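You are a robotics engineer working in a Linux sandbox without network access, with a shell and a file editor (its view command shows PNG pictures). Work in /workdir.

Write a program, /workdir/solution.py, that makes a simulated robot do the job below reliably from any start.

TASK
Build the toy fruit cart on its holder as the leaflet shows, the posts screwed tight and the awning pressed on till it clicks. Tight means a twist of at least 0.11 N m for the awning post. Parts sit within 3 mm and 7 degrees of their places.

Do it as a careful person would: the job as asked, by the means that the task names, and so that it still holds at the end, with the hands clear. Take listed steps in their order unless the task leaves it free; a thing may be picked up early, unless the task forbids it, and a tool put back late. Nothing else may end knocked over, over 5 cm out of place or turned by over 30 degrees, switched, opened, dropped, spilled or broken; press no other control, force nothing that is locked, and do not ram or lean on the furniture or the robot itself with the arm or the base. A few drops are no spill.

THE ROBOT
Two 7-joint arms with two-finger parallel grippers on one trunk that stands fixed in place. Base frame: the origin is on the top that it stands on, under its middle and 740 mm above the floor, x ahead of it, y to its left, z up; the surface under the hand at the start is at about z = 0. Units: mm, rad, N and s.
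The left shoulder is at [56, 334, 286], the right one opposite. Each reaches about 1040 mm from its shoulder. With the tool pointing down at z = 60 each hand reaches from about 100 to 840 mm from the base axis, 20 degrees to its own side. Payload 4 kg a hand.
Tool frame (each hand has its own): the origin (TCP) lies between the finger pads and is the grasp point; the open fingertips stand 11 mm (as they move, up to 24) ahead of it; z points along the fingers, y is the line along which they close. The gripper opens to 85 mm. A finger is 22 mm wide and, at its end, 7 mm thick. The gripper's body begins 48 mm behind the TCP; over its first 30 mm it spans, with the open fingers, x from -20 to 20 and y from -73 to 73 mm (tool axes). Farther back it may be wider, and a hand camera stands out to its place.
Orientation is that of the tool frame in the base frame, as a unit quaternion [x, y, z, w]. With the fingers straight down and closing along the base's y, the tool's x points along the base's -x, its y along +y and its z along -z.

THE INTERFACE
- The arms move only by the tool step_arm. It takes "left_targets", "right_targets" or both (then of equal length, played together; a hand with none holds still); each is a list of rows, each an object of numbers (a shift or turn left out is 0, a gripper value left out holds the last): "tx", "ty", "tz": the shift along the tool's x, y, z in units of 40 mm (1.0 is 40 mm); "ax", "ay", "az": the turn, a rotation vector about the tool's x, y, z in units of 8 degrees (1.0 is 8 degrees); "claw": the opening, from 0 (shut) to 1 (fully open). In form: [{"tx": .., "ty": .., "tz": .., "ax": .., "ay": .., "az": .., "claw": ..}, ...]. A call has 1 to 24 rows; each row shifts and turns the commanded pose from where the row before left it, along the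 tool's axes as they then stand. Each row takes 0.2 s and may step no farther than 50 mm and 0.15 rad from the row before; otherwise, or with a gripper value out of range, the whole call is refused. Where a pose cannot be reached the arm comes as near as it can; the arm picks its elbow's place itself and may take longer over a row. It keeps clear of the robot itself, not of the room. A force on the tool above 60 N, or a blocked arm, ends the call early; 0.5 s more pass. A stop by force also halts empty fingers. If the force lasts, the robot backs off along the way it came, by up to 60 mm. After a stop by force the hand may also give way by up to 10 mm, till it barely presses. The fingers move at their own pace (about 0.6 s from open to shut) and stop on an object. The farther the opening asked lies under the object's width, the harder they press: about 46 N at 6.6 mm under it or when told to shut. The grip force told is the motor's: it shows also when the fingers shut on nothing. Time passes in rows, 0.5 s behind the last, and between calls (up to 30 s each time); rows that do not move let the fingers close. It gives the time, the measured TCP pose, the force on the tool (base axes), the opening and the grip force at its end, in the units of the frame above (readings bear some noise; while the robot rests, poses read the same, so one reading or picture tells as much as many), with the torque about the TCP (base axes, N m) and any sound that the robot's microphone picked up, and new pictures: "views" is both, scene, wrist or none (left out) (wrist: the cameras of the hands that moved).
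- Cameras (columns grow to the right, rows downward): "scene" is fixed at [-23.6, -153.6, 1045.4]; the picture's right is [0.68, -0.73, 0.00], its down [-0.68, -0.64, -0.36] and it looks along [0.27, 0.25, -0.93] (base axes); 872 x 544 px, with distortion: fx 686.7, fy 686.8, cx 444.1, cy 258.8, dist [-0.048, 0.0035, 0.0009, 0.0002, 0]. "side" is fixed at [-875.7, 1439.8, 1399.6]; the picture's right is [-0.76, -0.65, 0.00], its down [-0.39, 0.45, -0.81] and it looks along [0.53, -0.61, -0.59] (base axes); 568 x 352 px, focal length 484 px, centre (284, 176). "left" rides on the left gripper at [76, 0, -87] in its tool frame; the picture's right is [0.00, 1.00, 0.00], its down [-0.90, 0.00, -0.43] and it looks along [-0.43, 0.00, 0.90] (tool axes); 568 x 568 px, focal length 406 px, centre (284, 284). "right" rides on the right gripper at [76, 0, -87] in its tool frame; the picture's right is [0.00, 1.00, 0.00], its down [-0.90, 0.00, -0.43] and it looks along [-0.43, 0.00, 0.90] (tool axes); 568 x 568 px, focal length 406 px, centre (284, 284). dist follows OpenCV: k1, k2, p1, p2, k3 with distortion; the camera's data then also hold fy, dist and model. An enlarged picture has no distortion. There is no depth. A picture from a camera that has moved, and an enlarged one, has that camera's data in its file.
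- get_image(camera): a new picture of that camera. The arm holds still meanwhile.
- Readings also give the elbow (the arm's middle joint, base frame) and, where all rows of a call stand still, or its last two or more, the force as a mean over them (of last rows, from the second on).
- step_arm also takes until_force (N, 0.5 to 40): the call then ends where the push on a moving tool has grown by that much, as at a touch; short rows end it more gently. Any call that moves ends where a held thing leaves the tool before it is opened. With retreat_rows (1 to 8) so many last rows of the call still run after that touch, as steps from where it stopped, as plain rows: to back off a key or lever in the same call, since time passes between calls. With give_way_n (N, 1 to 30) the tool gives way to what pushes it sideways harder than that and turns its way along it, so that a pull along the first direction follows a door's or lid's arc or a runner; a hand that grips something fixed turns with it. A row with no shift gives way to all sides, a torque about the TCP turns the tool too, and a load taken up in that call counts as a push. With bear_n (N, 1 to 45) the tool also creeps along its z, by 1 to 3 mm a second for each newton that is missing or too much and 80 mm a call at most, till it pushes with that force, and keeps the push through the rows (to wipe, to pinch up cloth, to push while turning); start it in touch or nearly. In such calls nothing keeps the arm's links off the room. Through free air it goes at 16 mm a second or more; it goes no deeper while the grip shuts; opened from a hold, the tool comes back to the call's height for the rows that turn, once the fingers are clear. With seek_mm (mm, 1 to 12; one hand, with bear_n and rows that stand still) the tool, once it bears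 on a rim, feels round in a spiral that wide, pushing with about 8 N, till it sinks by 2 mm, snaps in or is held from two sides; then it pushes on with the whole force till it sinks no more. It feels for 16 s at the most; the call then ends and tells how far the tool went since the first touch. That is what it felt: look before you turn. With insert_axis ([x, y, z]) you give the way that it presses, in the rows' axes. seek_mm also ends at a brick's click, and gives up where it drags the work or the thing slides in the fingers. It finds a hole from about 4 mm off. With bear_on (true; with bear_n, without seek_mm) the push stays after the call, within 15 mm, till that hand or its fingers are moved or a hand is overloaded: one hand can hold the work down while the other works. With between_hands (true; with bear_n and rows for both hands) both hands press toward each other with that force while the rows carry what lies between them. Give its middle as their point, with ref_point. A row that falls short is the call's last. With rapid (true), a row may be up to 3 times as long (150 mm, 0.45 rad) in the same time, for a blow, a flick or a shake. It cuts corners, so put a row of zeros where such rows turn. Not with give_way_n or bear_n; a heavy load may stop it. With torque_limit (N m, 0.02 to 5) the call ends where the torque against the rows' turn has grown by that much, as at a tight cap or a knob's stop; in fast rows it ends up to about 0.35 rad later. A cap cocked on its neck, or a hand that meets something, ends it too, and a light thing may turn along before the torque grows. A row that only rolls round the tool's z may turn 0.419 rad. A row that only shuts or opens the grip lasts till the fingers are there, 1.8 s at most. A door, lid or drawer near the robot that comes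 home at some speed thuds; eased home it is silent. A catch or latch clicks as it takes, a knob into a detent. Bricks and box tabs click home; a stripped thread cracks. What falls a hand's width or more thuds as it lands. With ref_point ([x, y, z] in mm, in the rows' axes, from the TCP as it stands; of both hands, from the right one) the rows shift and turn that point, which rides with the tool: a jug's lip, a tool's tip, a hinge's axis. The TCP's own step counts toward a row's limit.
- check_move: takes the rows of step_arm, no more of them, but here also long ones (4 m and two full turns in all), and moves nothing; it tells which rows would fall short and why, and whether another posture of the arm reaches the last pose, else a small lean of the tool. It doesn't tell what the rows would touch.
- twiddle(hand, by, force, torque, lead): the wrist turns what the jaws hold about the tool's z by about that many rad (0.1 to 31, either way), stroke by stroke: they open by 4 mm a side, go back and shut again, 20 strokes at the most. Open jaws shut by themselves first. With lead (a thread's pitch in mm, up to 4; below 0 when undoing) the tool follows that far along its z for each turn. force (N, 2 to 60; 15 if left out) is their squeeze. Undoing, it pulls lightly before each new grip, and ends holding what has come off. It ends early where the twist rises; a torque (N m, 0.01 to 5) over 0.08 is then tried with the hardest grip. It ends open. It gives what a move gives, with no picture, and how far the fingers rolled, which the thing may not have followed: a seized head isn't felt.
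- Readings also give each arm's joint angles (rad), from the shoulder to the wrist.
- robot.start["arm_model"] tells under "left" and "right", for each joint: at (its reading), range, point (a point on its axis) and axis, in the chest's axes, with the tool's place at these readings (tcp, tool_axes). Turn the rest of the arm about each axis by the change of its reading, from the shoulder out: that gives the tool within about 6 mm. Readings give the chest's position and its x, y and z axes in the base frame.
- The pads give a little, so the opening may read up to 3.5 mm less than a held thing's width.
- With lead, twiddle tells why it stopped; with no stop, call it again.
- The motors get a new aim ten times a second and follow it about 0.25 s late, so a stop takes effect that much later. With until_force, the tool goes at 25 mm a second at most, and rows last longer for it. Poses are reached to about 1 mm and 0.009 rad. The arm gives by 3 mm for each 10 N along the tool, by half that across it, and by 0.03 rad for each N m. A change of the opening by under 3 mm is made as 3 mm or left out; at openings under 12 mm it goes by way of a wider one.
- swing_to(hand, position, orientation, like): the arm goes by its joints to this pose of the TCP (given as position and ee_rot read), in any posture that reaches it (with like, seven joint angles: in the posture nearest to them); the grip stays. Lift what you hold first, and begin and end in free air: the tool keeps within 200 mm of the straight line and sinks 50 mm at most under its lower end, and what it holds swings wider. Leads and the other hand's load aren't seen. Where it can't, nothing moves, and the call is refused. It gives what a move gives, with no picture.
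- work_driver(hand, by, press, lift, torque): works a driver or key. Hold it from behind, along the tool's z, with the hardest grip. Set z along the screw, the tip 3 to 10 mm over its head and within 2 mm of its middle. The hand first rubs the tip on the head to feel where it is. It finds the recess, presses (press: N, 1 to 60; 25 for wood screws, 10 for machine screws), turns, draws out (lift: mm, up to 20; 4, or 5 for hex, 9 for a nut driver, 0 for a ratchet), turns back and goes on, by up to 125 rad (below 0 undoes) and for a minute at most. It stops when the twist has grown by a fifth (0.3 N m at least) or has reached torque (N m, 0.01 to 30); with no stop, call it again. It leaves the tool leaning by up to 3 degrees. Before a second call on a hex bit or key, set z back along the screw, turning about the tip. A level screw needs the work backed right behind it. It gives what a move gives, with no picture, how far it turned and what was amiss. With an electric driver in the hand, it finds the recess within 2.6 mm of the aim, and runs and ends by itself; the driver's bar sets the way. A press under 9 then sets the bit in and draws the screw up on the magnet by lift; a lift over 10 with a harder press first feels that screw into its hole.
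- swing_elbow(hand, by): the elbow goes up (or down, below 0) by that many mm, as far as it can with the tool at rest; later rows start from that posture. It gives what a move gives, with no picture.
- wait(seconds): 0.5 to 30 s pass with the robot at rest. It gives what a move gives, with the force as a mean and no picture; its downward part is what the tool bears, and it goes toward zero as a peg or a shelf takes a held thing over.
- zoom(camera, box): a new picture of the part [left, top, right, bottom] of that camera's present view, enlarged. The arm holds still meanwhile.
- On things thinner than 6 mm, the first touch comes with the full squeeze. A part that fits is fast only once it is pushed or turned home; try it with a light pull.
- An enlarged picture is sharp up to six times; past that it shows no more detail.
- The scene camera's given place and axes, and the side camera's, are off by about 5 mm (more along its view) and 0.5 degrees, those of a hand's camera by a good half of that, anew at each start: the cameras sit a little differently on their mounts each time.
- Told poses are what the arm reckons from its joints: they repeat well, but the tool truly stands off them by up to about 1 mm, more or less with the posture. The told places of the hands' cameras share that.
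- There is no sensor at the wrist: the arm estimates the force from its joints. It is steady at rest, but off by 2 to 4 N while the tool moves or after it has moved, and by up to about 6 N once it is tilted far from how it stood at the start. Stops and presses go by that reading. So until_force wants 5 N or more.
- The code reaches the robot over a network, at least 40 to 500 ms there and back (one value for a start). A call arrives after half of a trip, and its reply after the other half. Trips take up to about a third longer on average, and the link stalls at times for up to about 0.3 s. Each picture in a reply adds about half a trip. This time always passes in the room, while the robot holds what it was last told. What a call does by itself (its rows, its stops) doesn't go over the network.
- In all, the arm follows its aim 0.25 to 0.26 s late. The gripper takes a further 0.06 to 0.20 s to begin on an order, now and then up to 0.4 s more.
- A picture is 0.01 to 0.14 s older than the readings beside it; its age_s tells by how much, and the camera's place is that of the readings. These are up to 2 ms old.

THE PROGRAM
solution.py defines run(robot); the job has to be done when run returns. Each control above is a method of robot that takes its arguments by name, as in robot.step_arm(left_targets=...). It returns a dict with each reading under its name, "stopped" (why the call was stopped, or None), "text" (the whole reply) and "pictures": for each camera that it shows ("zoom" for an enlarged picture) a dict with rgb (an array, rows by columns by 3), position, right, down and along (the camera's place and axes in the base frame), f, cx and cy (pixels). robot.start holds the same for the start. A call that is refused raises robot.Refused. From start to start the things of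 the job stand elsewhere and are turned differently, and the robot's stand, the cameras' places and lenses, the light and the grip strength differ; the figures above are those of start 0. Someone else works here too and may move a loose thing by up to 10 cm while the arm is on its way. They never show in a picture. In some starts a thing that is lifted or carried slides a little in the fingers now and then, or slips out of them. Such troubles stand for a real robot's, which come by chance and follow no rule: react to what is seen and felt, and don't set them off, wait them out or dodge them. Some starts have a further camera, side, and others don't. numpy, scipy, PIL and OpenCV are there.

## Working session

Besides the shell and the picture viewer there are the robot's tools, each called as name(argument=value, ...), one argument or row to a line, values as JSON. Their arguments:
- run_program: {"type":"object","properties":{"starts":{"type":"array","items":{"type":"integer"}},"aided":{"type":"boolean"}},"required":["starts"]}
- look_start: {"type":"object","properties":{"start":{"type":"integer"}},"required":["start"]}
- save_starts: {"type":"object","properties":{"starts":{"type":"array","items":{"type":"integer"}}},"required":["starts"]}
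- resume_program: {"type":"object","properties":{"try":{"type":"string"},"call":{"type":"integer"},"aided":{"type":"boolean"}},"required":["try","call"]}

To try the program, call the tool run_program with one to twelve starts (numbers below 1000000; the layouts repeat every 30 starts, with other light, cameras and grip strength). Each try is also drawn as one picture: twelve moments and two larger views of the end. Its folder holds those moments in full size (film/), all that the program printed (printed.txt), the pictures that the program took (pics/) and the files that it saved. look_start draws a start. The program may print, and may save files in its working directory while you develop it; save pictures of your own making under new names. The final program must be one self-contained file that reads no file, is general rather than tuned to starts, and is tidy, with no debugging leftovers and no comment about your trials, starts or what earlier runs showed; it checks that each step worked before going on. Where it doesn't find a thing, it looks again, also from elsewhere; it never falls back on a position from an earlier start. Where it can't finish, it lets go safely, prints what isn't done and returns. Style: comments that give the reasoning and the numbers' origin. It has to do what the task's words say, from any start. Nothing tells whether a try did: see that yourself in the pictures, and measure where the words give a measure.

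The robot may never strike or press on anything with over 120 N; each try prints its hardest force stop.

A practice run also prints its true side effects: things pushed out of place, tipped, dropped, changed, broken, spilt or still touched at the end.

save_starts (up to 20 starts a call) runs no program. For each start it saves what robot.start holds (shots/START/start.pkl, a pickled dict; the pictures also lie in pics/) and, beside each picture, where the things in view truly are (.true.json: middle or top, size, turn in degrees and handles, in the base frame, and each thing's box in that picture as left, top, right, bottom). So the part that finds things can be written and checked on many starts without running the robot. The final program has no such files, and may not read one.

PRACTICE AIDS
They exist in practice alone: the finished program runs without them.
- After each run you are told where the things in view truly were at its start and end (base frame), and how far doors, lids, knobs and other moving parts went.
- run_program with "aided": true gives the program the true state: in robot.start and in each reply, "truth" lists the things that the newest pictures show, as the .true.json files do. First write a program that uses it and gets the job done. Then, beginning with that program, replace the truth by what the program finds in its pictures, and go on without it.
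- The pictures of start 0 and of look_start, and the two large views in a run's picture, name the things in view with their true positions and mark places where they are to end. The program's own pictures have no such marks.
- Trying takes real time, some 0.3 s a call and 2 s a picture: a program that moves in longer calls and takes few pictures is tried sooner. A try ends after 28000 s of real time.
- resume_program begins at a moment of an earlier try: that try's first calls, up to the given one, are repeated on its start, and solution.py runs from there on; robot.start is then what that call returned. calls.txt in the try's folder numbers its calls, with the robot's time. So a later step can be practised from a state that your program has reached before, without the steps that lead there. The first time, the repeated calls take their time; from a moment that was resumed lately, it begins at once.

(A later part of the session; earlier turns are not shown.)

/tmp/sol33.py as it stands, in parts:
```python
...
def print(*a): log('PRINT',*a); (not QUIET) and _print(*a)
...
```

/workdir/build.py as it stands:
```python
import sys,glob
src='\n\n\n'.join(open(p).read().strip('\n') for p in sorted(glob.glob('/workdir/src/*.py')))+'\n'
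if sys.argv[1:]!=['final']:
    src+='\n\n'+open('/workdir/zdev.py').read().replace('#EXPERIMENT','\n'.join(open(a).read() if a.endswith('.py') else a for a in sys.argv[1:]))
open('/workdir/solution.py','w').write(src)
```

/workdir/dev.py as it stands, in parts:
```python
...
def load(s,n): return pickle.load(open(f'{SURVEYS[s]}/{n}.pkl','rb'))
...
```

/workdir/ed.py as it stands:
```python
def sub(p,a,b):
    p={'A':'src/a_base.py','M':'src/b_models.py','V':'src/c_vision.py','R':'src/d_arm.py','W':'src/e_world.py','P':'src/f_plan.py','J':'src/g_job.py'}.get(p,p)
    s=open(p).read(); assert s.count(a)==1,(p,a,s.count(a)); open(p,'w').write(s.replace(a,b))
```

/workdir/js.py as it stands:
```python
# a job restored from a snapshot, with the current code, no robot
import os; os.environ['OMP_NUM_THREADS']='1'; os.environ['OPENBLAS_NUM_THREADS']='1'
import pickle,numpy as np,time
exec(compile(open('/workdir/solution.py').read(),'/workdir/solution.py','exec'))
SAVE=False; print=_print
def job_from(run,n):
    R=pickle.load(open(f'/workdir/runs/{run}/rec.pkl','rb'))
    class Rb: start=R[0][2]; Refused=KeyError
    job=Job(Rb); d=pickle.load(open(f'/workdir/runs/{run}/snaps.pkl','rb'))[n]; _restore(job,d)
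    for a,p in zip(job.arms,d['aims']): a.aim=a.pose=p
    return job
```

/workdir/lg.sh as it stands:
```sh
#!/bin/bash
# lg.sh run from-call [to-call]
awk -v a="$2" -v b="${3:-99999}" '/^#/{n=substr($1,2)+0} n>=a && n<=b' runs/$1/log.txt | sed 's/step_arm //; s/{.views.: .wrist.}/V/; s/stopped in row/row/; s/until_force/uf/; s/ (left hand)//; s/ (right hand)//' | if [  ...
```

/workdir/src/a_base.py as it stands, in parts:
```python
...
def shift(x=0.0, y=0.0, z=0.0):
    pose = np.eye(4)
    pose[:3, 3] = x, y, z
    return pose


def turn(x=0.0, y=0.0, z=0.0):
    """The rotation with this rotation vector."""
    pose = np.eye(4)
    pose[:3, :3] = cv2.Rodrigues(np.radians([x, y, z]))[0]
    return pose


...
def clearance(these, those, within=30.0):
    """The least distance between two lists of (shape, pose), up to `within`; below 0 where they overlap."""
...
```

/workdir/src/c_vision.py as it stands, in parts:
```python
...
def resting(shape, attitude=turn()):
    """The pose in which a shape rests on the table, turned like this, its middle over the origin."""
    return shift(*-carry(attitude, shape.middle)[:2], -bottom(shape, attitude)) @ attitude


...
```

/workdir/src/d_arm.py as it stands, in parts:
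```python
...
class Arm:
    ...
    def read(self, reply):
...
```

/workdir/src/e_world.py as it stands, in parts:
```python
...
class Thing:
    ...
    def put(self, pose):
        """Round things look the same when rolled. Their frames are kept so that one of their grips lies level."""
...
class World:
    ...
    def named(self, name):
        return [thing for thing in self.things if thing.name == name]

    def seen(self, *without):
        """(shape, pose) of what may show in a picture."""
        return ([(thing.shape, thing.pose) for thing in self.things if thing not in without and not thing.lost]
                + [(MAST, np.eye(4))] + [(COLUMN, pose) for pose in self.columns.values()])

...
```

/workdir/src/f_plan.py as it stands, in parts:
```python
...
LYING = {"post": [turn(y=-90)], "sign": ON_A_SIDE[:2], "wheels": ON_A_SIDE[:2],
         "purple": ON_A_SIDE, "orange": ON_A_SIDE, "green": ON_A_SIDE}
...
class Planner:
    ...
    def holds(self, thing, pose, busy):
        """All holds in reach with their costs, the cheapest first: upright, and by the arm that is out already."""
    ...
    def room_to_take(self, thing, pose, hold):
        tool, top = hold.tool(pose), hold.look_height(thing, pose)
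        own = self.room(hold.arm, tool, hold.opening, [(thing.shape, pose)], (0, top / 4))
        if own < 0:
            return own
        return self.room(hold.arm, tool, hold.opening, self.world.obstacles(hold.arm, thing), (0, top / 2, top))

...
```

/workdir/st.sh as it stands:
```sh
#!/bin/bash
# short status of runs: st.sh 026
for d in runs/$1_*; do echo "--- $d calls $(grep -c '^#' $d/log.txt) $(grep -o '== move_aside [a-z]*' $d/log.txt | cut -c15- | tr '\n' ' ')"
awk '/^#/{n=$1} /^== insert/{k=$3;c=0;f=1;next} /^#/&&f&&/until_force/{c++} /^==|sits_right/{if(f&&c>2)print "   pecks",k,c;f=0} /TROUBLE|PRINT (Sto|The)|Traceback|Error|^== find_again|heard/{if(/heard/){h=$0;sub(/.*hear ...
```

```bash
cd /workdir && python3 - <<'E'
from ed import sub
sub('P','''HEAD_DOWN = {name: [turn(x=180)] for name in ("sign", "purple", "orange", "green")}''','''HEAD_DOWN = {name: [turn(x=180)] for name in ("purple", "orange", "green")}''')
E
python3 build.py 'PATIENCE=30;ROUNDS=150' && grep -n "^== fit" runs/046_start244/log.txt | tail -4; W=100 ./lg.sh 046_start244 251 253 | head
```

```text
411:== fit 7
454:== fit 7
484:== fit 7
513:== fit 7
#251 right n19 V t=868 [520.8 -0.7 230.0 y-144.6 t0.3] w85.2 F[-0.5 -1.9  1. ]  
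#252 right n19 V t=872 [430.5 -8.2 230.0 y-19.1 t0.3] w85.2 F[-0.7 -1.9 -0.1]  
   anyhow purple [460.8 -28.0 29.3 y-139.9 t0.8] d[-0.1   1.73 -3.51 10.55 -3.6  -0.76] share 0.95 s
   anyhow purple [460.7 -28.1 29.3 y40.2 t0.8] d[-1.35 -0.44 -3.11 -4.61 10.33 -1.21] share 0.95 sco
   anyhow purple [460.4 -27.4 29.1 y-140.4 t4.6] d[-0.41  2.42 -4.71 15.81  8.37  2.55] share 0.86 s
   anyhow purple [460.5 -28.7 9.7 y-140.2 t4.0] d[-0.03  2.25  6.83  7.59 -1.92 -1.01] share 0.42 sc
   anyhow purple [460.5 -28.7 9.7 y39.8 t4.0] d[-0.03  2.25  6.83  7.59 -1.92 -1.01] share 0.42 scor
   anyhow purple [460.8 -28.0 29.3 y40.1 t0.8] d[-0.1   1.73 -3.51 10.55 -3.6  -0.76] share 0.95 sco
   anyhow purple [462.8 -26.3 30.2 y131.4 t5.8] d[ 2.22  2.24 -2.49  5.81 -4.8   0.72] share 0.53 sc
   flat purple [472.1 -32.8 22.6 y-106.0 t87.2] d[ 4.46 -0.49 -0.49  2.82 -3.83  1.9 ] share 0.22 sc
```

resume_program(
  try="046_start244",
  call=252,
)

```text
start 244: the program ran to its end; ended at 1182 s after 138 calls; force stops 0; side effects: none; picture: runs/047_start244/film.png
truly, at the start (base frame, mm): cart chassis middle [237.0, 315.0, 21.0], turned 109.0 degrees; wheel set middle [421.0, 339.0, 26.0], turned -86.0 degrees; wheel set middle [363.0, 141.0, 27.0], turned -15.0 degrees; pull handle middle [251.0, 166.0, 8.0], turned -160.0 degrees; cart deck middle [456.0, 25.0, 5.0], turned -87.0 degrees; purple fruit punnet middle [525.0, -414.0, 15.0], turned -91.0 degrees; orange fruit punnet middle [219.0, -236.0, 15.0], turned -9.0 degrees; green fruit punnet middle [270.0, -67.0, 15.0], turned -79.0 degrees; fruit sign middle [450.0, 177.0, 25.0], turned -87.0 degrees; awning post middle [453.0, -288.0, 55.0], turned -112.0 degrees; awning post middle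 [362.0, -335.0, 55.0], turned -101.0 degrees; striped awning middle [594.0, -220.0, 18.0], turned -22.0 degrees; leaflet middle [614.0, 170.0, 133.0], turned -91.0 degrees; sign rest middle [450.0, 177.0, 7.0], turned -87.0 degrees; wheel rest middle [424.0, 303.0, 15.0], turned -86.0 degrees; taped carton middle [650.0, 520.0, 55.0], turned -88.0 degrees
truly, at the end (base frame, mm): cart chassis middle [345.0, 31.0, 37.0], turned -90.0 degrees; wheel set middle [346.0, -19.0, 30.0], turned -91.0 degrees; wheel set middle [345.0, 81.0, 30.0], turned 89.0 degrees; pull handle middle [346.0, 144.0, 28.0], turned -92.0 degrees; cart deck middle [345.0, 31.0, 42.0], turned 90.0 degrees; purple fruit punnet middle [344.0, 75.0, 57.0], turned -90.0 degrees; orange fruit punnet middle [345.0, 30.0, 57.0], turned -90.0 degrees; green fruit punnet middle [346.0, -14.0, 57.0], turned 90.0 degrees; fruit sign middle [345.0, 31.0, 170.0], turned -90.0 degrees; awning post middle [345.0, -49.0, 97.0], turned 149.0 degrees; awning post middle [345.0, 111.0, 97.0], turned -9.0 degrees; striped awning middle [345.0, 31.0, 145.0], turned 90.0 degrees
```

```bash
cd /workdir && python3 build.py
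```

```text
(no output)
```

run_program(
  starts=[300,301,302,303,304,305,306,307,308,309,310,311],
)

```text
start 300: the program ran to its end; ended at 929 s after 274 calls; force stops 0; side effects: none; picture: runs/048_start300/film.png
truly, at the start (base frame, mm): cart chassis middle [227.0, 403.0, 21.0], turned -174.0 degrees; wheel set middle [283.0, 280.0, 25.0], turned 54.0 degrees; wheel set middle [43.0, 156.0, 25.0], turned 93.0 degrees; pull handle middle [187.0, 95.0, 8.0], turned 107.0 degrees; cart deck middle [432.0, 80.0, 5.0], turned -96.0 degrees; purple fruit punnet middle [332.0, -336.0, 15.0], turned -38.0 degrees; orange fruit punnet middle [181.0, -25.0, 15.0], turned -55.0 degrees; green fruit punnet middle [92.0, -95.0, 15.0], turned -32.0 degrees; fruit sign middle [422.0, 266.0, 25.0], turned -101.0 degrees; awning post middle [508.0, -259.0, 55.0], turned -105.0 degrees; awning post middle [438.0, -332.0, 55.0], turned -93.0 degrees; striped awning middle [506.0, -147.0, 18.0], turned -10.0 degrees; leaflet middle [615.0, 213.0, 133.0], turned -91.0 degrees; wheel rest middle [425.0, 380.0, 15.0], turned -90.0 degrees; sign rest middle [422.0, 266.0, 7.0], turned -101.0 degrees; taped carton middle [650.0, 570.0, 55.0], turned -88.0 degrees
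truly, at the end (base frame, mm): cart chassis middle [345.0, 80.0, 37.0], turned -90.0 degrees; wheel set middle [346.0, 130.0, 30.0], turned -90.0 degrees; wheel set middle [346.0, 30.0, 30.0], turned -89.0 degrees; pull handle middle [345.0, 193.0, 28.0], turned -91.0 degrees; cart deck middle [345.0, 80.0, 42.0], turned 90.0 degrees; purple fruit punnet middle [345.0, 124.0, 57.0], turned -90.0 degrees; orange fruit punnet middle [345.0, 80.0, 57.0], turned 90.0 degrees; green fruit punnet middle [345.0, 36.0, 57.0], turned -90.0 degrees; fruit sign middle [345.0, 79.0, 170.0], turned -90.0 degrees; awning post middle [345.0, 160.0, 97.0], turned 170.0 degrees; awning post middle [345.0, 0.0, 97.0], turned 99.0 degrees; striped awning middle [345.0, 80.0, 145.0], turned 90.0 degrees

start 301: the program ran to its end; ended at 887 s after 275 calls; force stops 0; side effects: none; picture: runs/048_start301/film.png
truly, at the start (base frame, mm): cart chassis middle [265.0, 375.0, 21.0], turned 103.0 degrees; wheel set middle [441.0, 437.0, 25.0], turned -47.0 degrees; wheel set middle [266.0, 188.0, 25.0], turned -133.0 degrees; pull handle middle [128.0, 39.0, 8.0], turned 121.0 degrees; cart deck middle [393.0, -38.0, 5.0], turned -93.0 degrees; purple fruit punnet middle [375.0, -198.0, 15.0], turned -16.0 degrees; orange fruit punnet middle [96.0, -175.0, 15.0], turned 95.0 degrees; green fruit punnet middle [216.0, -250.0, 15.0], turned -158.0 degrees; fruit sign middle [408.0, 110.0, 25.0], turned -107.0 degrees; awning post middle [281.0, -389.0, 55.0], turned -97.0 degrees; awning post middle [241.0, -338.0, 55.0], turned -95.0 degrees; striped awning middle [507.0, -316.0, 18.0], turned -14.0 degrees; leaflet middle [569.0, 120.0, 133.0], turned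 -90.0 degrees; sign rest middle [408.0, 110.0, 7.0], turned -107.0 degrees; wheel rest middle [375.0, 280.0, 15.0], turned -90.0 degrees
truly, at the end (base frame, mm): cart chassis middle [295.0, -20.0, 37.0], turned -89.0 degrees; wheel set middle [296.0, -70.0, 30.0], turned -89.0 degrees; wheel set middle [295.0, 30.0, 30.0], turned 90.0 degrees; pull handle middle [293.0, 93.0, 28.0], turned -88.0 degrees; cart deck middle [296.0, -20.0, 42.0], turned -89.0 degrees; purple fruit punnet middle [295.0, 23.0, 57.0], turned 91.0 degrees; orange fruit punnet middle [296.0, -21.0, 57.0], turned 91.0 degrees; green fruit punnet middle [297.0, -64.0, 57.0], turned 91.0 degrees; fruit sign middle [295.0, -20.0, 170.0], turned -89.0 degrees; awning post middle [296.0, -100.0, 97.0], turned 63.0 degrees; awning post middle [294.0, 60.0, 97.0], turned 61.0 degrees; striped awning middle [295.0, -20.0, 145.0], turned 91.0 degrees

start 302: the program ran to its end; ended at 1038 s after 296 calls; force stops 0; side effects: none; picture: runs/048_start302/film.png
truly, at the start (base frame, mm): cart chassis middle [207.0, 241.0, 21.0], turned 76.0 degrees; wheel set middle [335.0, 215.0, 25.0], turned -50.0 degrees; wheel set middle [320.0, 361.0, 25.0], turned -65.0 degrees; pull handle middle [251.0, -96.0, 8.0], turned -160.0 degrees; cart deck middle [441.0, 9.0, 5.0], turned -82.0 degrees; purple fruit punnet middle [539.0, -305.0, 15.0], turned -78.0 degrees; orange fruit punnet middle [171.0, -1.0, 15.0], turned 112.0 degrees; green fruit punnet middle [381.0, -412.0, 15.0], turned -176.0 degrees; fruit sign middle [453.0, 189.0, 25.0], turned -100.0 degrees; awning post middle [307.0, -301.0, 55.0], turned -94.0 degrees; awning post middle [374.0, -287.0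, 55.0], turned -62.0 degrees; striped awning middle [566.0, -178.0, 18.0], turned -15.0 degrees; leaflet middle [615.0, 126.0, 133.0], turned -89.0 degrees; sign rest middle [453.0, 189.0, 7.0], turned -100.0 degrees; wheel rest middle [425.0, 330.0, 15.0], turned -90.0 degrees
truly, at the end (base frame, mm): cart chassis middle [345.0, 30.0, 37.0], turned -90.0 degrees; wheel set middle [345.0, 80.0, 30.0], turned 91.0 degrees; wheel set middle [345.0, -20.0, 30.0], turned -90.0 degrees; pull handle middle [345.0, 143.0, 28.0], turned -91.0 degrees; cart deck middle [345.0, 30.0, 42.0], turned -90.0 degrees; purple fruit punnet middle [344.0, 74.0, 57.0], turned 90.0 degrees; orange fruit punnet middle [345.0, 30.0, 57.0], turned -90.0 degrees; green fruit punnet middle [345.0, -14.0, 57.0], turned -90.0 degrees; fruit sign middle [345.0, 30.0, 170.0], turned 90.0 degrees; awning post middle [345.0, 110.0, 97.0], turned -173.0 degrees; awning post middle [345.0, -50.0, 97.0], turned -168.0 degrees; striped awning middle [345.0, 30.0, 145.0], turned 90.0 degrees

start 303: the program ran to its end; ended at 1049 s after 340 calls; force stops 0; side effects: none; picture: runs/048_start303/film.png
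truly, at the start (base frame, mm): cart chassis middle [307.0, 242.0, 21.0], turned -88.0 degrees; wheel set middle [459.0, 249.0, 26.0], turned -93.0 degrees; wheel set middle [420.0, 373.0, 25.0], turned 105.0 degrees; pull handle middle [243.0, 55.0, 8.0], turned 83.0 degrees; cart deck middle [459.0, -172.0, 5.0], turned -87.0 degrees; purple fruit punnet middle [316.0, -492.0, 15.0], turned 80.0 degrees; orange fruit punnet middle [183.0, -236.0, 15.0], turned -147.0 degrees; green fruit punnet middle [263.0, -373.0, 15.0], turned 12.0 degrees; fruit sign middle [382.0, 153.0, 25.0], turned -83.0 degrees; awning post middle [360.0, -329.0, 55.0], turned -70.0 degrees; awning post middle [433.0, -448.0, 55.0], turned -103.0 degrees; striped awning middle [597.0, -376.0, 18.0], turned -13.0 degrees; leaflet middle [618.0, 39.0, 133.0], turned -91.0 degrees; sign rest middle [382.0, 153.0, 7.0], turned -83.0 degrees; wheel rest middle [458.0, 213.0, 15.0], turned -93.0 degrees; taped carton middle [650.0, 420.0, 55.0], turned -88.0 degrees
truly, at the end (base frame, mm): cart chassis middle [345.0, -70.0, 37.0], turned -90.0 degrees; wheel set middle [346.0, -119.0, 30.0], turned -90.0 degrees; wheel set middle [344.0, -20.0, 30.0], turned -89.0 degrees; pull handle middle [344.0, 44.0, 28.0], turned -90.0 degrees; cart deck middle [345.0, -69.0, 42.0], turned -90.0 degrees; purple fruit punnet middle [345.0, -25.0, 57.0], turned 90.0 degrees; orange fruit punnet middle [346.0, -69.0, 57.0], turned 90.0 degrees; green fruit punnet middle [345.0, -113.0, 57.0], turned -89.0 degrees; fruit sign middle [345.0, -69.0, 170.0], turned -90.0 degrees; awning post middle [346.0, -150.0, 97.0], turned 24.0 degrees; awning post middle [345.0, 10.0, 97.0], turned -6.0 degrees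; striped awning middle [345.0, -70.0, 145.0], turned 90.0 degrees

start 304: the program ran to its end; ended at 996 s after 294 calls; force stops 0; side effects: none; picture: runs/048_start304/film.png
truly, at the start (base frame, mm): cart chassis middle [237.0, 315.0, 21.0], turned 109.0 degrees; wheel set middle [421.0, 339.0, 26.0], turned -86.0 degrees; wheel set middle [363.0, 141.0, 27.0], turned -15.0 degrees; pull handle middle [251.0, 166.0, 8.0], turned -160.0 degrees; cart deck middle [456.0, 25.0, 5.0], turned -87.0 degrees; purple fruit punnet middle [525.0, -414.0, 15.0], turned -91.0 degrees; orange fruit punnet middle [219.0, -236.0, 15.0], turned -9.0 degrees; green fruit punnet middle [270.0, -67.0, 15.0], turned -79.0 degrees; fruit sign middle [450.0, 177.0, 25.0], turned -87.0 degrees; awning post middle [453.0, -288.0, 55.0], turned -112.0 degrees; awning post middle [362.0, -335.0, 55.0], turned -101.0 degrees; striped awning middle [594.0, -220.0, 18.0], turned -22.0 degrees; leaflet middle [614.0, 170.0, 133.0], turned -91.0 degrees; sign rest middle [450.0, 177.0, 7.0], turned -87.0 degrees; wheel rest middle [424.0, 303.0, 15.0], turned -86.0 degrees
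truly, at the end (base frame, mm): cart chassis middle [345.0, 30.0, 37.0], turned -90.0 degrees; wheel set middle [345.0, -20.0, 30.0], turned -90.0 degrees; wheel set middle [346.0, 80.0, 30.0], turned 90.0 degrees; pull handle middle [345.0, 144.0, 28.0], turned -90.0 degrees; cart deck middle [345.0, 31.0, 42.0], turned 90.0 degrees; purple fruit punnet middle [346.0, 75.0, 57.0], turned 89.0 degrees; orange fruit punnet middle [345.0, 31.0, 57.0], turned -90.0 degrees; green fruit punnet middle [346.0, -13.0, 57.0], turned -90.0 degrees; fruit sign middle [345.0, 31.0, 170.0], turned -90.0 degrees; awning post middle [344.0, -50.0, 97.0], turned -21.0 degrees; awning post middle [345.0, 110.0, 97.0], turned -14.0 degrees; striped awning middle [345.0, 30.0, 145.0], turned 90.0 degrees

start 305: the program ran to its end; ended at 1212 s after 339 calls; force stops 0; side effects: none; picture: runs/048_start305/film.png
truly, at the start (base frame, mm): cart chassis middle [245.0, 260.0, 21.0], turned 135.0 degrees; wheel set middle [460.0, 423.0, 25.0], turned -111.0 degrees; wheel set middle [297.0, 59.0, 25.0], turned 61.0 degrees; pull handle middle [119.0, 130.0, 8.0], turned -176.0 degrees; cart deck middle [401.0, -123.0, 5.0], turned -95.0 degrees; purple fruit punnet middle [188.0, -391.0, 15.0], turned 10.0 degrees; orange fruit punnet middle [48.0, -158.0, 15.0], turned 71.0 degrees; green fruit punnet middle [209.0, -222.0, 15.0], turned -28.0 degrees; fruit sign middle [413.0, 115.0, 25.0], turned -97.0 degrees; awning post middle [430.0, -363.0, 55.0], turned -79.0 degrees; awning post middle [344.0, -447.0, 55.0], turned -54.0 degrees; striped awning middle [582.0, -229.0, 18.0], turned -77.0 degrees; leaflet middle [569.0, 120.0, 133.0], turned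 -90.0 degrees; sign rest middle [413.0, 115.0, 7.0], turned -97.0 degrees; wheel rest middle [375.0, 280.0, 15.0], turned -90.0 degrees
truly, at the end (base frame, mm): cart chassis middle [295.0, -20.0, 37.0], turned -90.0 degrees; wheel set middle [295.0, -70.0, 30.0], turned -90.0 degrees; wheel set middle [296.0, 30.0, 30.0], turned -90.0 degrees; pull handle middle [294.0, 93.0, 28.0], turned -90.0 degrees; cart deck middle [295.0, -19.0, 42.0], turned 90.0 degrees; purple fruit punnet middle [295.0, 25.0, 57.0], turned 90.0 degrees; orange fruit punnet middle [295.0, -19.0, 57.0], turned -89.0 degrees; green fruit punnet middle [295.0, -63.0, 57.0], turned -89.0 degrees; fruit sign middle [295.0, -20.0, 170.0], turned -90.0 degrees; awning post middle [295.0, -100.0, 97.0], turned 77.0 degrees; awning post middle [294.0, 60.0, 97.0], turned 41.0 degrees; striped awning middle [295.0, -20.0, 145.0], turned 90.0 degrees

start 306: the program ran to its end; ended at 702 s after 196 calls; force stops 0; side effects: none; picture: runs/048_start306/film.png
truly, at the start (base frame, mm): cart chassis middle [306.0, 215.0, 21.0], turned -89.0 degrees; wheel set middle [436.0, 379.0, 25.0], turned 63.0 degrees; wheel set middle [76.0, 169.0, 25.0], turned -92.0 degrees; pull handle middle [95.0, -3.0, 8.0], turned 104.0 degrees; cart deck middle [437.0, -134.0, 5.0], turned -92.0 degrees; purple fruit punnet middle [178.0, -172.0, 15.0], turned 36.0 degrees; orange fruit punnet middle [216.0, -323.0, 15.0], turned 170.0 degrees; green fruit punnet middle [514.0, -245.0, 15.0], turned -97.0 degrees; fruit sign middle [450.0, 34.0, 25.0], turned -77.0 degrees; awning post middle [366.0, -264.0, 55.0], turned -65.0 degrees; awning post middle [357.0, -401.0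, 55.0], turned -115.0 degrees; striped awning middle [589.0, -362.0, 18.0], turned -160.0 degrees; leaflet middle [612.0, 72.0, 133.0], turned -90.0 degrees; sign rest middle [450.0, 34.0, 7.0], turned -77.0 degrees; wheel rest middle [437.0, 237.0, 15.0], turned -66.0 degrees
truly, at the end (base frame, mm): cart chassis middle [345.0, -70.0, 37.0], turned -90.0 degrees; wheel set middle [346.0, -20.0, 30.0], turned -91.0 degrees; wheel set middle [346.0, -120.0, 30.0], turned 90.0 degrees; pull handle middle [347.0, 43.0, 28.0], turned -91.0 degrees; cart deck middle [346.0, -70.0, 42.0], turned 89.0 degrees; purple fruit punnet middle [178.0, -172.0, 15.0], turned 36.0 degrees; orange fruit punnet middle [216.0, -323.0, 15.0], turned 170.0 degrees; green fruit punnet middle [514.0, -245.0, 15.0], turned -97.0 degrees; fruit sign middle [450.0, 34.0, 25.0], turned -77.0 degrees; awning post middle [346.0, 10.0, 97.0], turned -145.0 degrees; awning post middle [496.0, -277.0, 10.0], turned -123.0 degrees; striped awning middle [589.0, -362.0, 18.0], turned -160.0 degrees; sign rest middle [450.0, 34.0, 7.0], turned -77.0 degrees; leaflet middle [612.0, 72.0, 133.0], turned -90.0 degrees
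EXC RuntimeError('dev stop, thrice the same')

start 307: the program ran to its end; ended at 968 s after 299 calls; force stops 0; side effects: none; picture: runs/048_start307/film.png
truly, at the start (base frame, mm): cart chassis middle [292.0, 271.0, 21.0], turned -88.0 degrees; wheel set middle [422.0, 505.0, 25.0], turned 4.0 degrees; wheel set middle [412.0, 282.0, 26.0], turned -81.0 degrees; pull handle middle [167.0, 255.0, 8.0], turned 109.0 degrees; cart deck middle [430.0, -15.0, 5.0], turned -95.0 degrees; purple fruit punnet middle [215.0, -308.0, 15.0], turned 56.0 degrees; orange fruit punnet middle [203.0, 22.0, 15.0], turned -158.0 degrees; green fruit punnet middle [171.0, -146.0, 15.0], turned 8.0 degrees; fruit sign middle [444.0, 172.0, 25.0], turned -77.0 degrees; awning post middle [361.0, -169.0, 55.0], turned -110.0 degrees; awning post middle [295.0, -330.0, 55.0], turned -56.0 degrees; striped awning middle [586.0, -271.0, 18.0], turned 47.0 degrees; wheel rest middle [407.0, 318.0, 15.0], turned -81.0 degrees; leaflet middle [614.0, 155.0, 133.0], turned -89.0 degrees; sign rest middle [444.0, 172.0, 7.0], turned -77.0 degrees; taped carton middle [650.0, 520.0, 55.0], turned -88.0 degrees
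truly, at the end (base frame, mm): cart chassis middle [345.0, 30.0, 37.0], turned -90.0 degrees; wheel set middle [345.0, -20.0, 30.0], turned 90.0 degrees; wheel set middle [345.0, 80.0, 31.0], turned 90.0 degrees; pull handle middle [344.0, 143.0, 28.0], turned -90.0 degrees; cart deck middle [345.0, 29.0, 42.0], turned 90.0 degrees; purple fruit punnet middle [344.0, 74.0, 57.0], turned 90.0 degrees; orange fruit punnet middle [345.0, 30.0, 57.0], turned -90.0 degrees; green fruit punnet middle [344.0, -15.0, 57.0], turned 90.0 degrees; fruit sign middle [345.0, 29.0, 170.0], turned -90.0 degrees; awning post middle [345.0, 110.0, 97.0], turned 144.0 degrees; awning post middle [345.0, -50.0, 97.0], turned -51.0 degrees; striped awning middle [345.0, 30.0, 145.0], turned -90.0 degrees

start 308: the program ran to its end; ended at 949 s after 289 calls; force stops 0; side effects: none; picture: runs/048_start308/film.png
truly, at the start (base frame, mm): cart chassis middle [264.0, 219.0, 21.0], turned 89.0 degrees; wheel set middle [243.0, 468.0, 25.0], turned -9.0 degrees; wheel set middle [74.0, 185.0, 25.0], turned 2.0 degrees; pull handle middle [123.0, -57.0, 8.0], turned 52.0 degrees; cart deck middle [404.0, -1.0, 5.0], turned -95.0 degrees; purple fruit punnet middle [363.0, -197.0, 15.0], turned 69.0 degrees; orange fruit punnet middle [114.0, 40.0, 15.0], turned 74.0 degrees; green fruit punnet middle [72.0, -153.0, 15.0], turned -68.0 degrees; fruit sign middle [368.0, 159.0, 25.0], turned -67.0 degrees; awning post middle [433.0, -248.0, 55.0], turned -106.0 degrees; awning post middle [309.0, -431.0, 55.0], turned -93.0 degrees; striped awning middle [532.0, -271.0, 18.0], turned -103.0 degrees; leaflet middle [566.0, 114.0, 133.0], turned -88.0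 degrees; sign rest middle [368.0, 159.0, 7.0], turned -67.0 degrees; wheel rest middle [375.0, 280.0, 15.0], turned -90.0 degrees; taped carton middle [600.0, 470.0, 55.0], turned -88.0 degrees
truly, at the end (base frame, mm): cart chassis middle [295.0, -19.0, 37.0], turned -90.0 degrees; wheel set middle [296.0, -69.0, 30.0], turned 90.0 degrees; wheel set middle [296.0, 30.0, 30.0], turned -90.0 degrees; pull handle middle [293.0, 94.0, 28.0], turned -89.0 degrees; cart deck middle [295.0, -19.0, 42.0], turned 90.0 degrees; purple fruit punnet middle [295.0, 25.0, 57.0], turned -90.0 degrees; orange fruit punnet middle [295.0, -19.0, 57.0], turned 90.0 degrees; green fruit punnet middle [296.0, -64.0, 57.0], turned 90.0 degrees; fruit sign middle [295.0, -19.0, 170.0], turned -90.0 degrees; awning post middle [295.0, -99.0, 97.0], turned 134.0 degrees; awning post middle [295.0, 61.0, 97.0], turned 150.0 degrees; striped awning middle [295.0, -19.0, 145.0], turned 90.0 degrees

start 309: the program ran to its end; ended at 934 s after 277 calls; force stops 0; side effects: none; picture: runs/048_start309/film.png
truly, at the start (base frame, mm): cart chassis middle [327.0, 303.0, 21.0], turned 98.0 degrees; wheel set middle [198.0, 120.0, 25.0], turned 33.0 degrees; wheel set middle [64.0, 124.0, 25.0], turned 104.0 degrees; pull handle middle [219.0, 297.0, 8.0], turned 171.0 degrees; cart deck middle [455.0, 19.0, 5.0], turned -94.0 degrees; purple fruit punnet middle [183.0, -334.0, 15.0], turned -116.0 degrees; orange fruit punnet middle [237.0, -32.0, 15.0], turned -33.0 degrees; green fruit punnet middle [131.0, -80.0, 15.0], turned 56.0 degrees; fruit sign middle [450.0, 169.0, 25.0], turned -76.0 degrees; awning post middle [378.0, -251.0, 55.0],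 turned -106.0 degrees; awning post middle [341.0, -303.0, 55.0], turned -51.0 degrees; striped awning middle [592.0, -212.0, 18.0], turned 111.0 degrees; wheel rest middle [425.0, 330.0, 15.0], turned -90.0 degrees; leaflet middle [619.0, 170.0, 133.0], turned -90.0 degrees; sign rest middle [450.0, 169.0, 7.0], turned -76.0 degrees; taped carton middle [650.0, 520.0, 55.0], turned -88.0 degrees
truly, at the end (base frame, mm): cart chassis middle [345.0, 30.0, 37.0], turned -89.0 degrees; wheel set middle [345.0, 80.0, 30.0], turned -89.0 degrees; wheel set middle [346.0, -20.0, 30.0], turned 91.0 degrees; pull handle middle [344.0, 143.0, 28.0], turned -90.0 degrees; cart deck middle [345.0, 30.0, 42.0], turned -89.0 degrees; purple fruit punnet middle [345.0, 74.0, 57.0], turned 91.0 degrees; orange fruit punnet middle [345.0, 30.0, 57.0], turned -89.0 degrees; green fruit punnet middle [346.0, -14.0, 57.0], turned 91.0 degrees; fruit sign middle [345.0, 30.0, 170.0], turned -90.0 degrees; awning post middle [346.0, -50.0, 97.0], turned -8.0 degrees; awning post middle [344.0, 110.0, 97.0], turned -136.0 degrees; striped awning middle [345.0, 30.0, 145.0], turned -89.0 degrees

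start 310: the program ran to its end; ended at 1010 s after 301 calls; force stops 0; side effects: none; picture: runs/048_start310/film.png
truly, at the start (base frame, mm): cart chassis middle [243.0, 457.0, 21.0], turned 138.0 degrees; wheel set middle [398.0, 560.0, 25.0], turned 51.0 degrees; wheel set middle [262.0, 242.0, 25.0], turned 134.0 degrees; pull handle middle [208.0, -30.0, 8.0], turned 77.0 degrees; cart deck middle [396.0, 43.0, 5.0], turned -79.0 degrees; purple fruit punnet middle [174.0, 107.0, 15.0], turned -22.0 degrees; orange fruit punnet middle [201.0, -245.0, 15.0], turned -81.0 degrees; green fruit punnet middle [495.0, -84.0, 15.0], turned 17.0 degrees; fruit sign middle [406.0, 247.0, 25.0], turned -57.0 degrees; awning post middle [284.0, -193.0, 55.0], turned -76.0 degrees; awning post middle [469.0, -217.0, 55.0], turned -120.0 degrees; striped awning middle [518.0, -355.0, 18.0], turned -122.0 degrees; leaflet middle [565.0, 208.0, 133.0], turned -91.0 degrees; sign rest middle [406.0, 247.0, 7.0], turned -57.0 degrees; wheel rest middle [375.0, 380.0, 15.0], turned -90.0 degrees; taped carton middle [600.0, 570.0, 55.0], turned -88.0 degrees
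truly, at the end (base frame, mm): cart chassis middle [295.0, 80.0, 37.0], turned -90.0 degrees; wheel set middle [295.0, 130.0, 30.0], turned -90.0 degrees; wheel set middle [296.0, 30.0, 30.0], turned 90.0 degrees; pull handle middle [294.0, 193.0, 28.0], turned -89.0 degrees; cart deck middle [295.0, 80.0, 42.0], turned 90.0 degrees; purple fruit punnet middle [295.0, 125.0, 57.0], turned 90.0 degrees; orange fruit punnet middle [295.0, 80.0, 57.0], turned -91.0 degrees; green fruit punnet middle [294.0, 36.0, 57.0], turned -90.0 degrees; fruit sign middle [295.0, 81.0, 170.0], turned 90.0 degrees; awning post middle [295.0, 160.0, 97.0], turned -171.0 degrees; awning post middle [295.0, 0.0, 97.0], turned -27.0 degrees; striped awning middle [295.0, 80.0, 145.0], turned 90.0 degrees

start 311: the program ran to its end; ended at 923 s after 270 calls; force stops 0; side effects: none; picture: runs/048_start311/film.png
truly, at the start (base frame, mm): cart chassis middle [325.0, 308.0, 21.0], turned -99.0 degrees; wheel set middle [181.0, 360.0, 25.0], turned -127.0 degrees; wheel set middle [455.0, 301.0, 26.0], turned -76.0 degrees; pull handle middle [187.0, 13.0, 8.0], turned -28.0 degrees; cart deck middle [465.0, 10.0, 5.0], turned -92.0 degrees; purple fruit punnet middle [570.0, -137.0, 15.0], turned -116.0 degrees; orange fruit punnet middle [399.0, -216.0, 15.0], turned 155.0 degrees; green fruit punnet middle [290.0, -129.0, 15.0], turned -58.0 degrees; fruit sign middle [458.0, 217.0, 25.0], turned -86.0 degrees; awning post middle [304.0, -229.0, 55.0], turned -83.0 degrees; awning post middle [416.0, -280.0, 55.0], turned -57.0 degrees; striped awning middle [560.0, -339.0, 18.0], turned -24.0 degrees; leaflet middle [617.0, 155.0, 133.0], turned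 -90.0 degrees; sign rest middle [458.0, 217.0, 7.0], turned -86.0 degrees; wheel rest middle [446.0, 336.0, 15.0], turned -76.0 degrees
truly, at the end (base frame, mm): cart chassis middle [345.0, 31.0, 37.0], turned -90.0 degrees; wheel set middle [346.0, -20.0, 30.0], turned 90.0 degrees; wheel set middle [345.0, 81.0, 30.0], turned -90.0 degrees; pull handle middle [345.0, 144.0, 28.0], turned -91.0 degrees; cart deck middle [345.0, 31.0, 42.0], turned 90.0 degrees; purple fruit punnet middle [345.0, 76.0, 57.0], turned 90.0 degrees; orange fruit punnet middle [345.0, 32.0, 57.0], turned -90.0 degrees; green fruit punnet middle [346.0, -13.0, 57.0], turned -90.0 degrees; fruit sign middle [345.0, 30.0, 170.0], turned -90.0 degrees; awning post middle [345.0, 111.0, 97.0], turned -173.0 degrees; awning post middle [345.0, -49.0, 97.0], turned 40.0 degrees; striped awning middle [345.0, 31.0, 145.0], turned 90.0 degrees
```

```bash
cd /workdir; ./st.sh 048 9; grep -l "leant" runs/048_*/log.txt
```

```text
--- runs/048_start300 calls 274 
   #153 !! TROUBLE the post slipped out of the fingers
   #153 == find_again post[451.8 -218.6 70.5 y-105.4 t0.3]
   pecks green 3
   #251 heard: snap 38
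   #272 PRINT The cart is built.
--- runs/048_start301 calls 275 
   #251 heard: snap 38
   #272 PRINT The cart is built.
--- runs/048_start302 calls 296 wheels deck 
   #133 !! TROUBLE the fingers slid to a narrower part of the deck
   #134 !! TROUBLE the deck slipped out of the fingers
   #134 == find_again deck[308.1 23.0 86.2 y128.4 t0.2]
   #271 heard: snap 30
   #293 PRINT The cart is built.
--- runs/048_start303 calls 340 chassis green 
   #44 !! TROUBLE the chassis slipped out of the fingers
   #44 == find_again chassis[302.5 3.0 39.7 y-89.9 t0.1]
   #204 !! TROUBLE the fingers slid to a narrower part of the purple
   pecks green 9
   #316 heard: snap 38
   #337 PRINT The cart is built.
--- runs/048_start304 calls 294 wheels green 
   #271 heard: snap 30
   #292 PRINT The cart is built.
--- runs/048_start305 calls 339 wheels purple 
   #85 !! TROUBLE the fingers met something on their way to the wheels
   #139 !! TROUBLE the fingers slid to a narrower part of the deck
   #193 !! TROUBLE the post slipped out of the fingers
   #193 == find_again post[379.3 -162.9 69.8 y-69.1 t0.3]
   #202 !! TROUBLE the post slipped out of the fingers
   #202 == find_again post[375.2 -153.9 70.6 y157.7 t0.2]
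   #259 == find_again orange[49.0 -158.3 -0.0 y159.6 t0.0]
   #315 heard: snap 30
   #336 PRINT The cart is built.
--- runs/048_start306 calls 196 handle post post post 
   #155 heard: thud 
   #155 !! TROUBLE the post slipped out of the fingers
   #155 == find_again post[430.9 -182.9 85.3 y46.1 t0.6]
   #188 !! TROUBLE there is no way to take the post
   #188 == find_again post[449.7 -251.3 11.8 y-29.3 t87.8]
   #192 !! TROUBLE there is no way to take the post
   #192 == find_again post[449.7 -250.7 12.2 y-29.3 t87.7]
   #196 !! TROUBLE there is no way to take the post
   #196 Traceback (most recent call last):
--- runs/048_start307 calls 299 chassis chassis deck 
   pecks orange 3
   #275 heard: snap 30
   #296 PRINT The cart is built.
--- runs/048_start308 calls 289 chassis 
   #265 heard: snap 38
   #286 PRINT The cart is built.
--- runs/048_start309 calls 277 purple 
   #253 heard: snap 38
   #274 PRINT The cart is built.
--- runs/048_start310 calls 301 wheels deck 
   #276 heard: snap 30
   #299 PRINT The cart is built.
--- runs/048_start311 calls 270 
   pecks orange 5
   #243 heard: snap 30
   #268 PRINT The cart is built.
```

View /workdir/runs/048_start306/film.png

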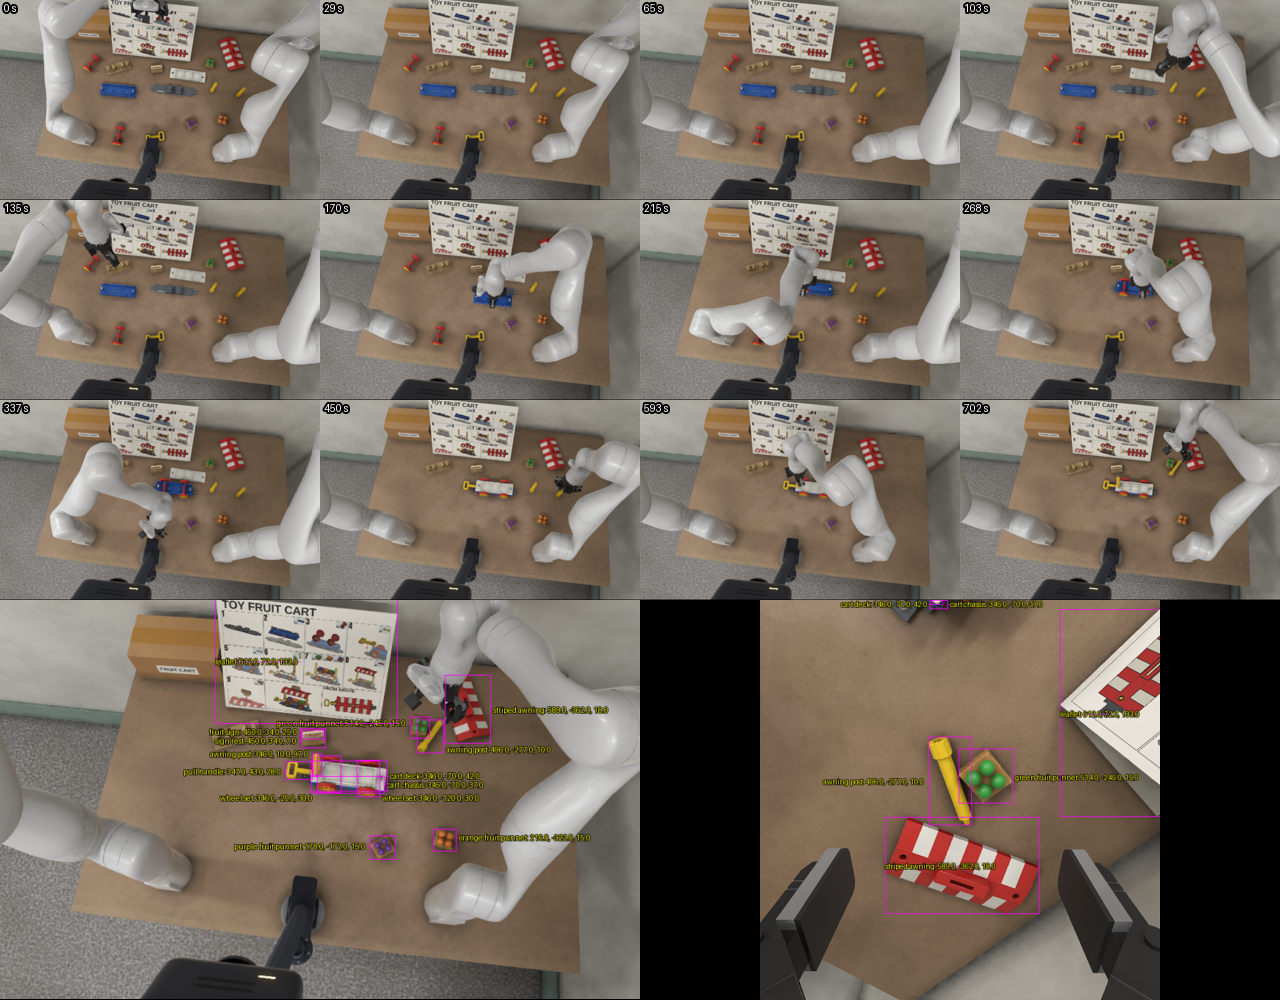

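```bash
cd /workdir && cat > q21.py <<'E'
# share of fallen parts, touching something, that have any hold
exec(open('js.py').read())
import sys,collections
rng=np.random.default_rng(1)
name,num=sys.argv[1],int(sys.argv[2]); atts=LYING.get(name,[]) if len(sys.argv)<4 else [turn()]
res=collections.Counter(); t0=time.time()
for run in ('048_start300','048_start301','048_start302','048_start304','048_start307','048_start309','048_start310','048_start311'):
    S=pickle.load(open(f'runs/{run}/snaps.pkl','rb')); k=[k for k in S if S[k]['step']==num][-1]
    job=job_from(run,k); th=[t for t in job.world.named(name) if not t.on_cart][0]
    for rep in range(6):
        while True:
            p=shift(*job.cart[:2,3]+rng.normal(size=2)*(110,160)+(0,-60))@turn(z=rng.uniform(0,360))@resting(th.shape,atts[rng.integers(len(atts))])
            if 0<clearance([(th.shape,p)],job.world.seen(th))<3 and p[0,3]<520: break
        th.put(p)
        near=min(job.world.things,key=lambda o: 99 if o is th else clearance([(th.shape,p)],[(o.shape,o.pose)]))
        ok=any(job.planner.room_to_take(th,p,h)>1 for c,h in job.planner.holds(th,p,job.arm))
        res[('ok' if ok else 'NO '+near.name+'*'*near.on_cart)]+=1
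print(name,dict(res),round(time.time()-t0))
E
(timeout 280 python3 q21.py post 6 & timeout 280 python3 q21.py sign 11; wait); (timeout 250 python3 q21.py orange 8 up & timeout 250 python3 q21.py wheels 2 up; wait)
```

```text
post {'ok': 40, 'NO leaflet': 2, 'NO sign rest': 2, 'NO handle*': 1, 'NO wheels*': 1, 'NO chassis*': 1, 'NO orange': 1} 15
sign {'ok': 29, 'NO holder': 7, 'NO wheels*': 12} 43
wheels {'ok': 48} 5
orange {'ok': 44, 'NO handle*': 2, 'NO wheels*': 1, 'NO sign rest': 1} 8
```

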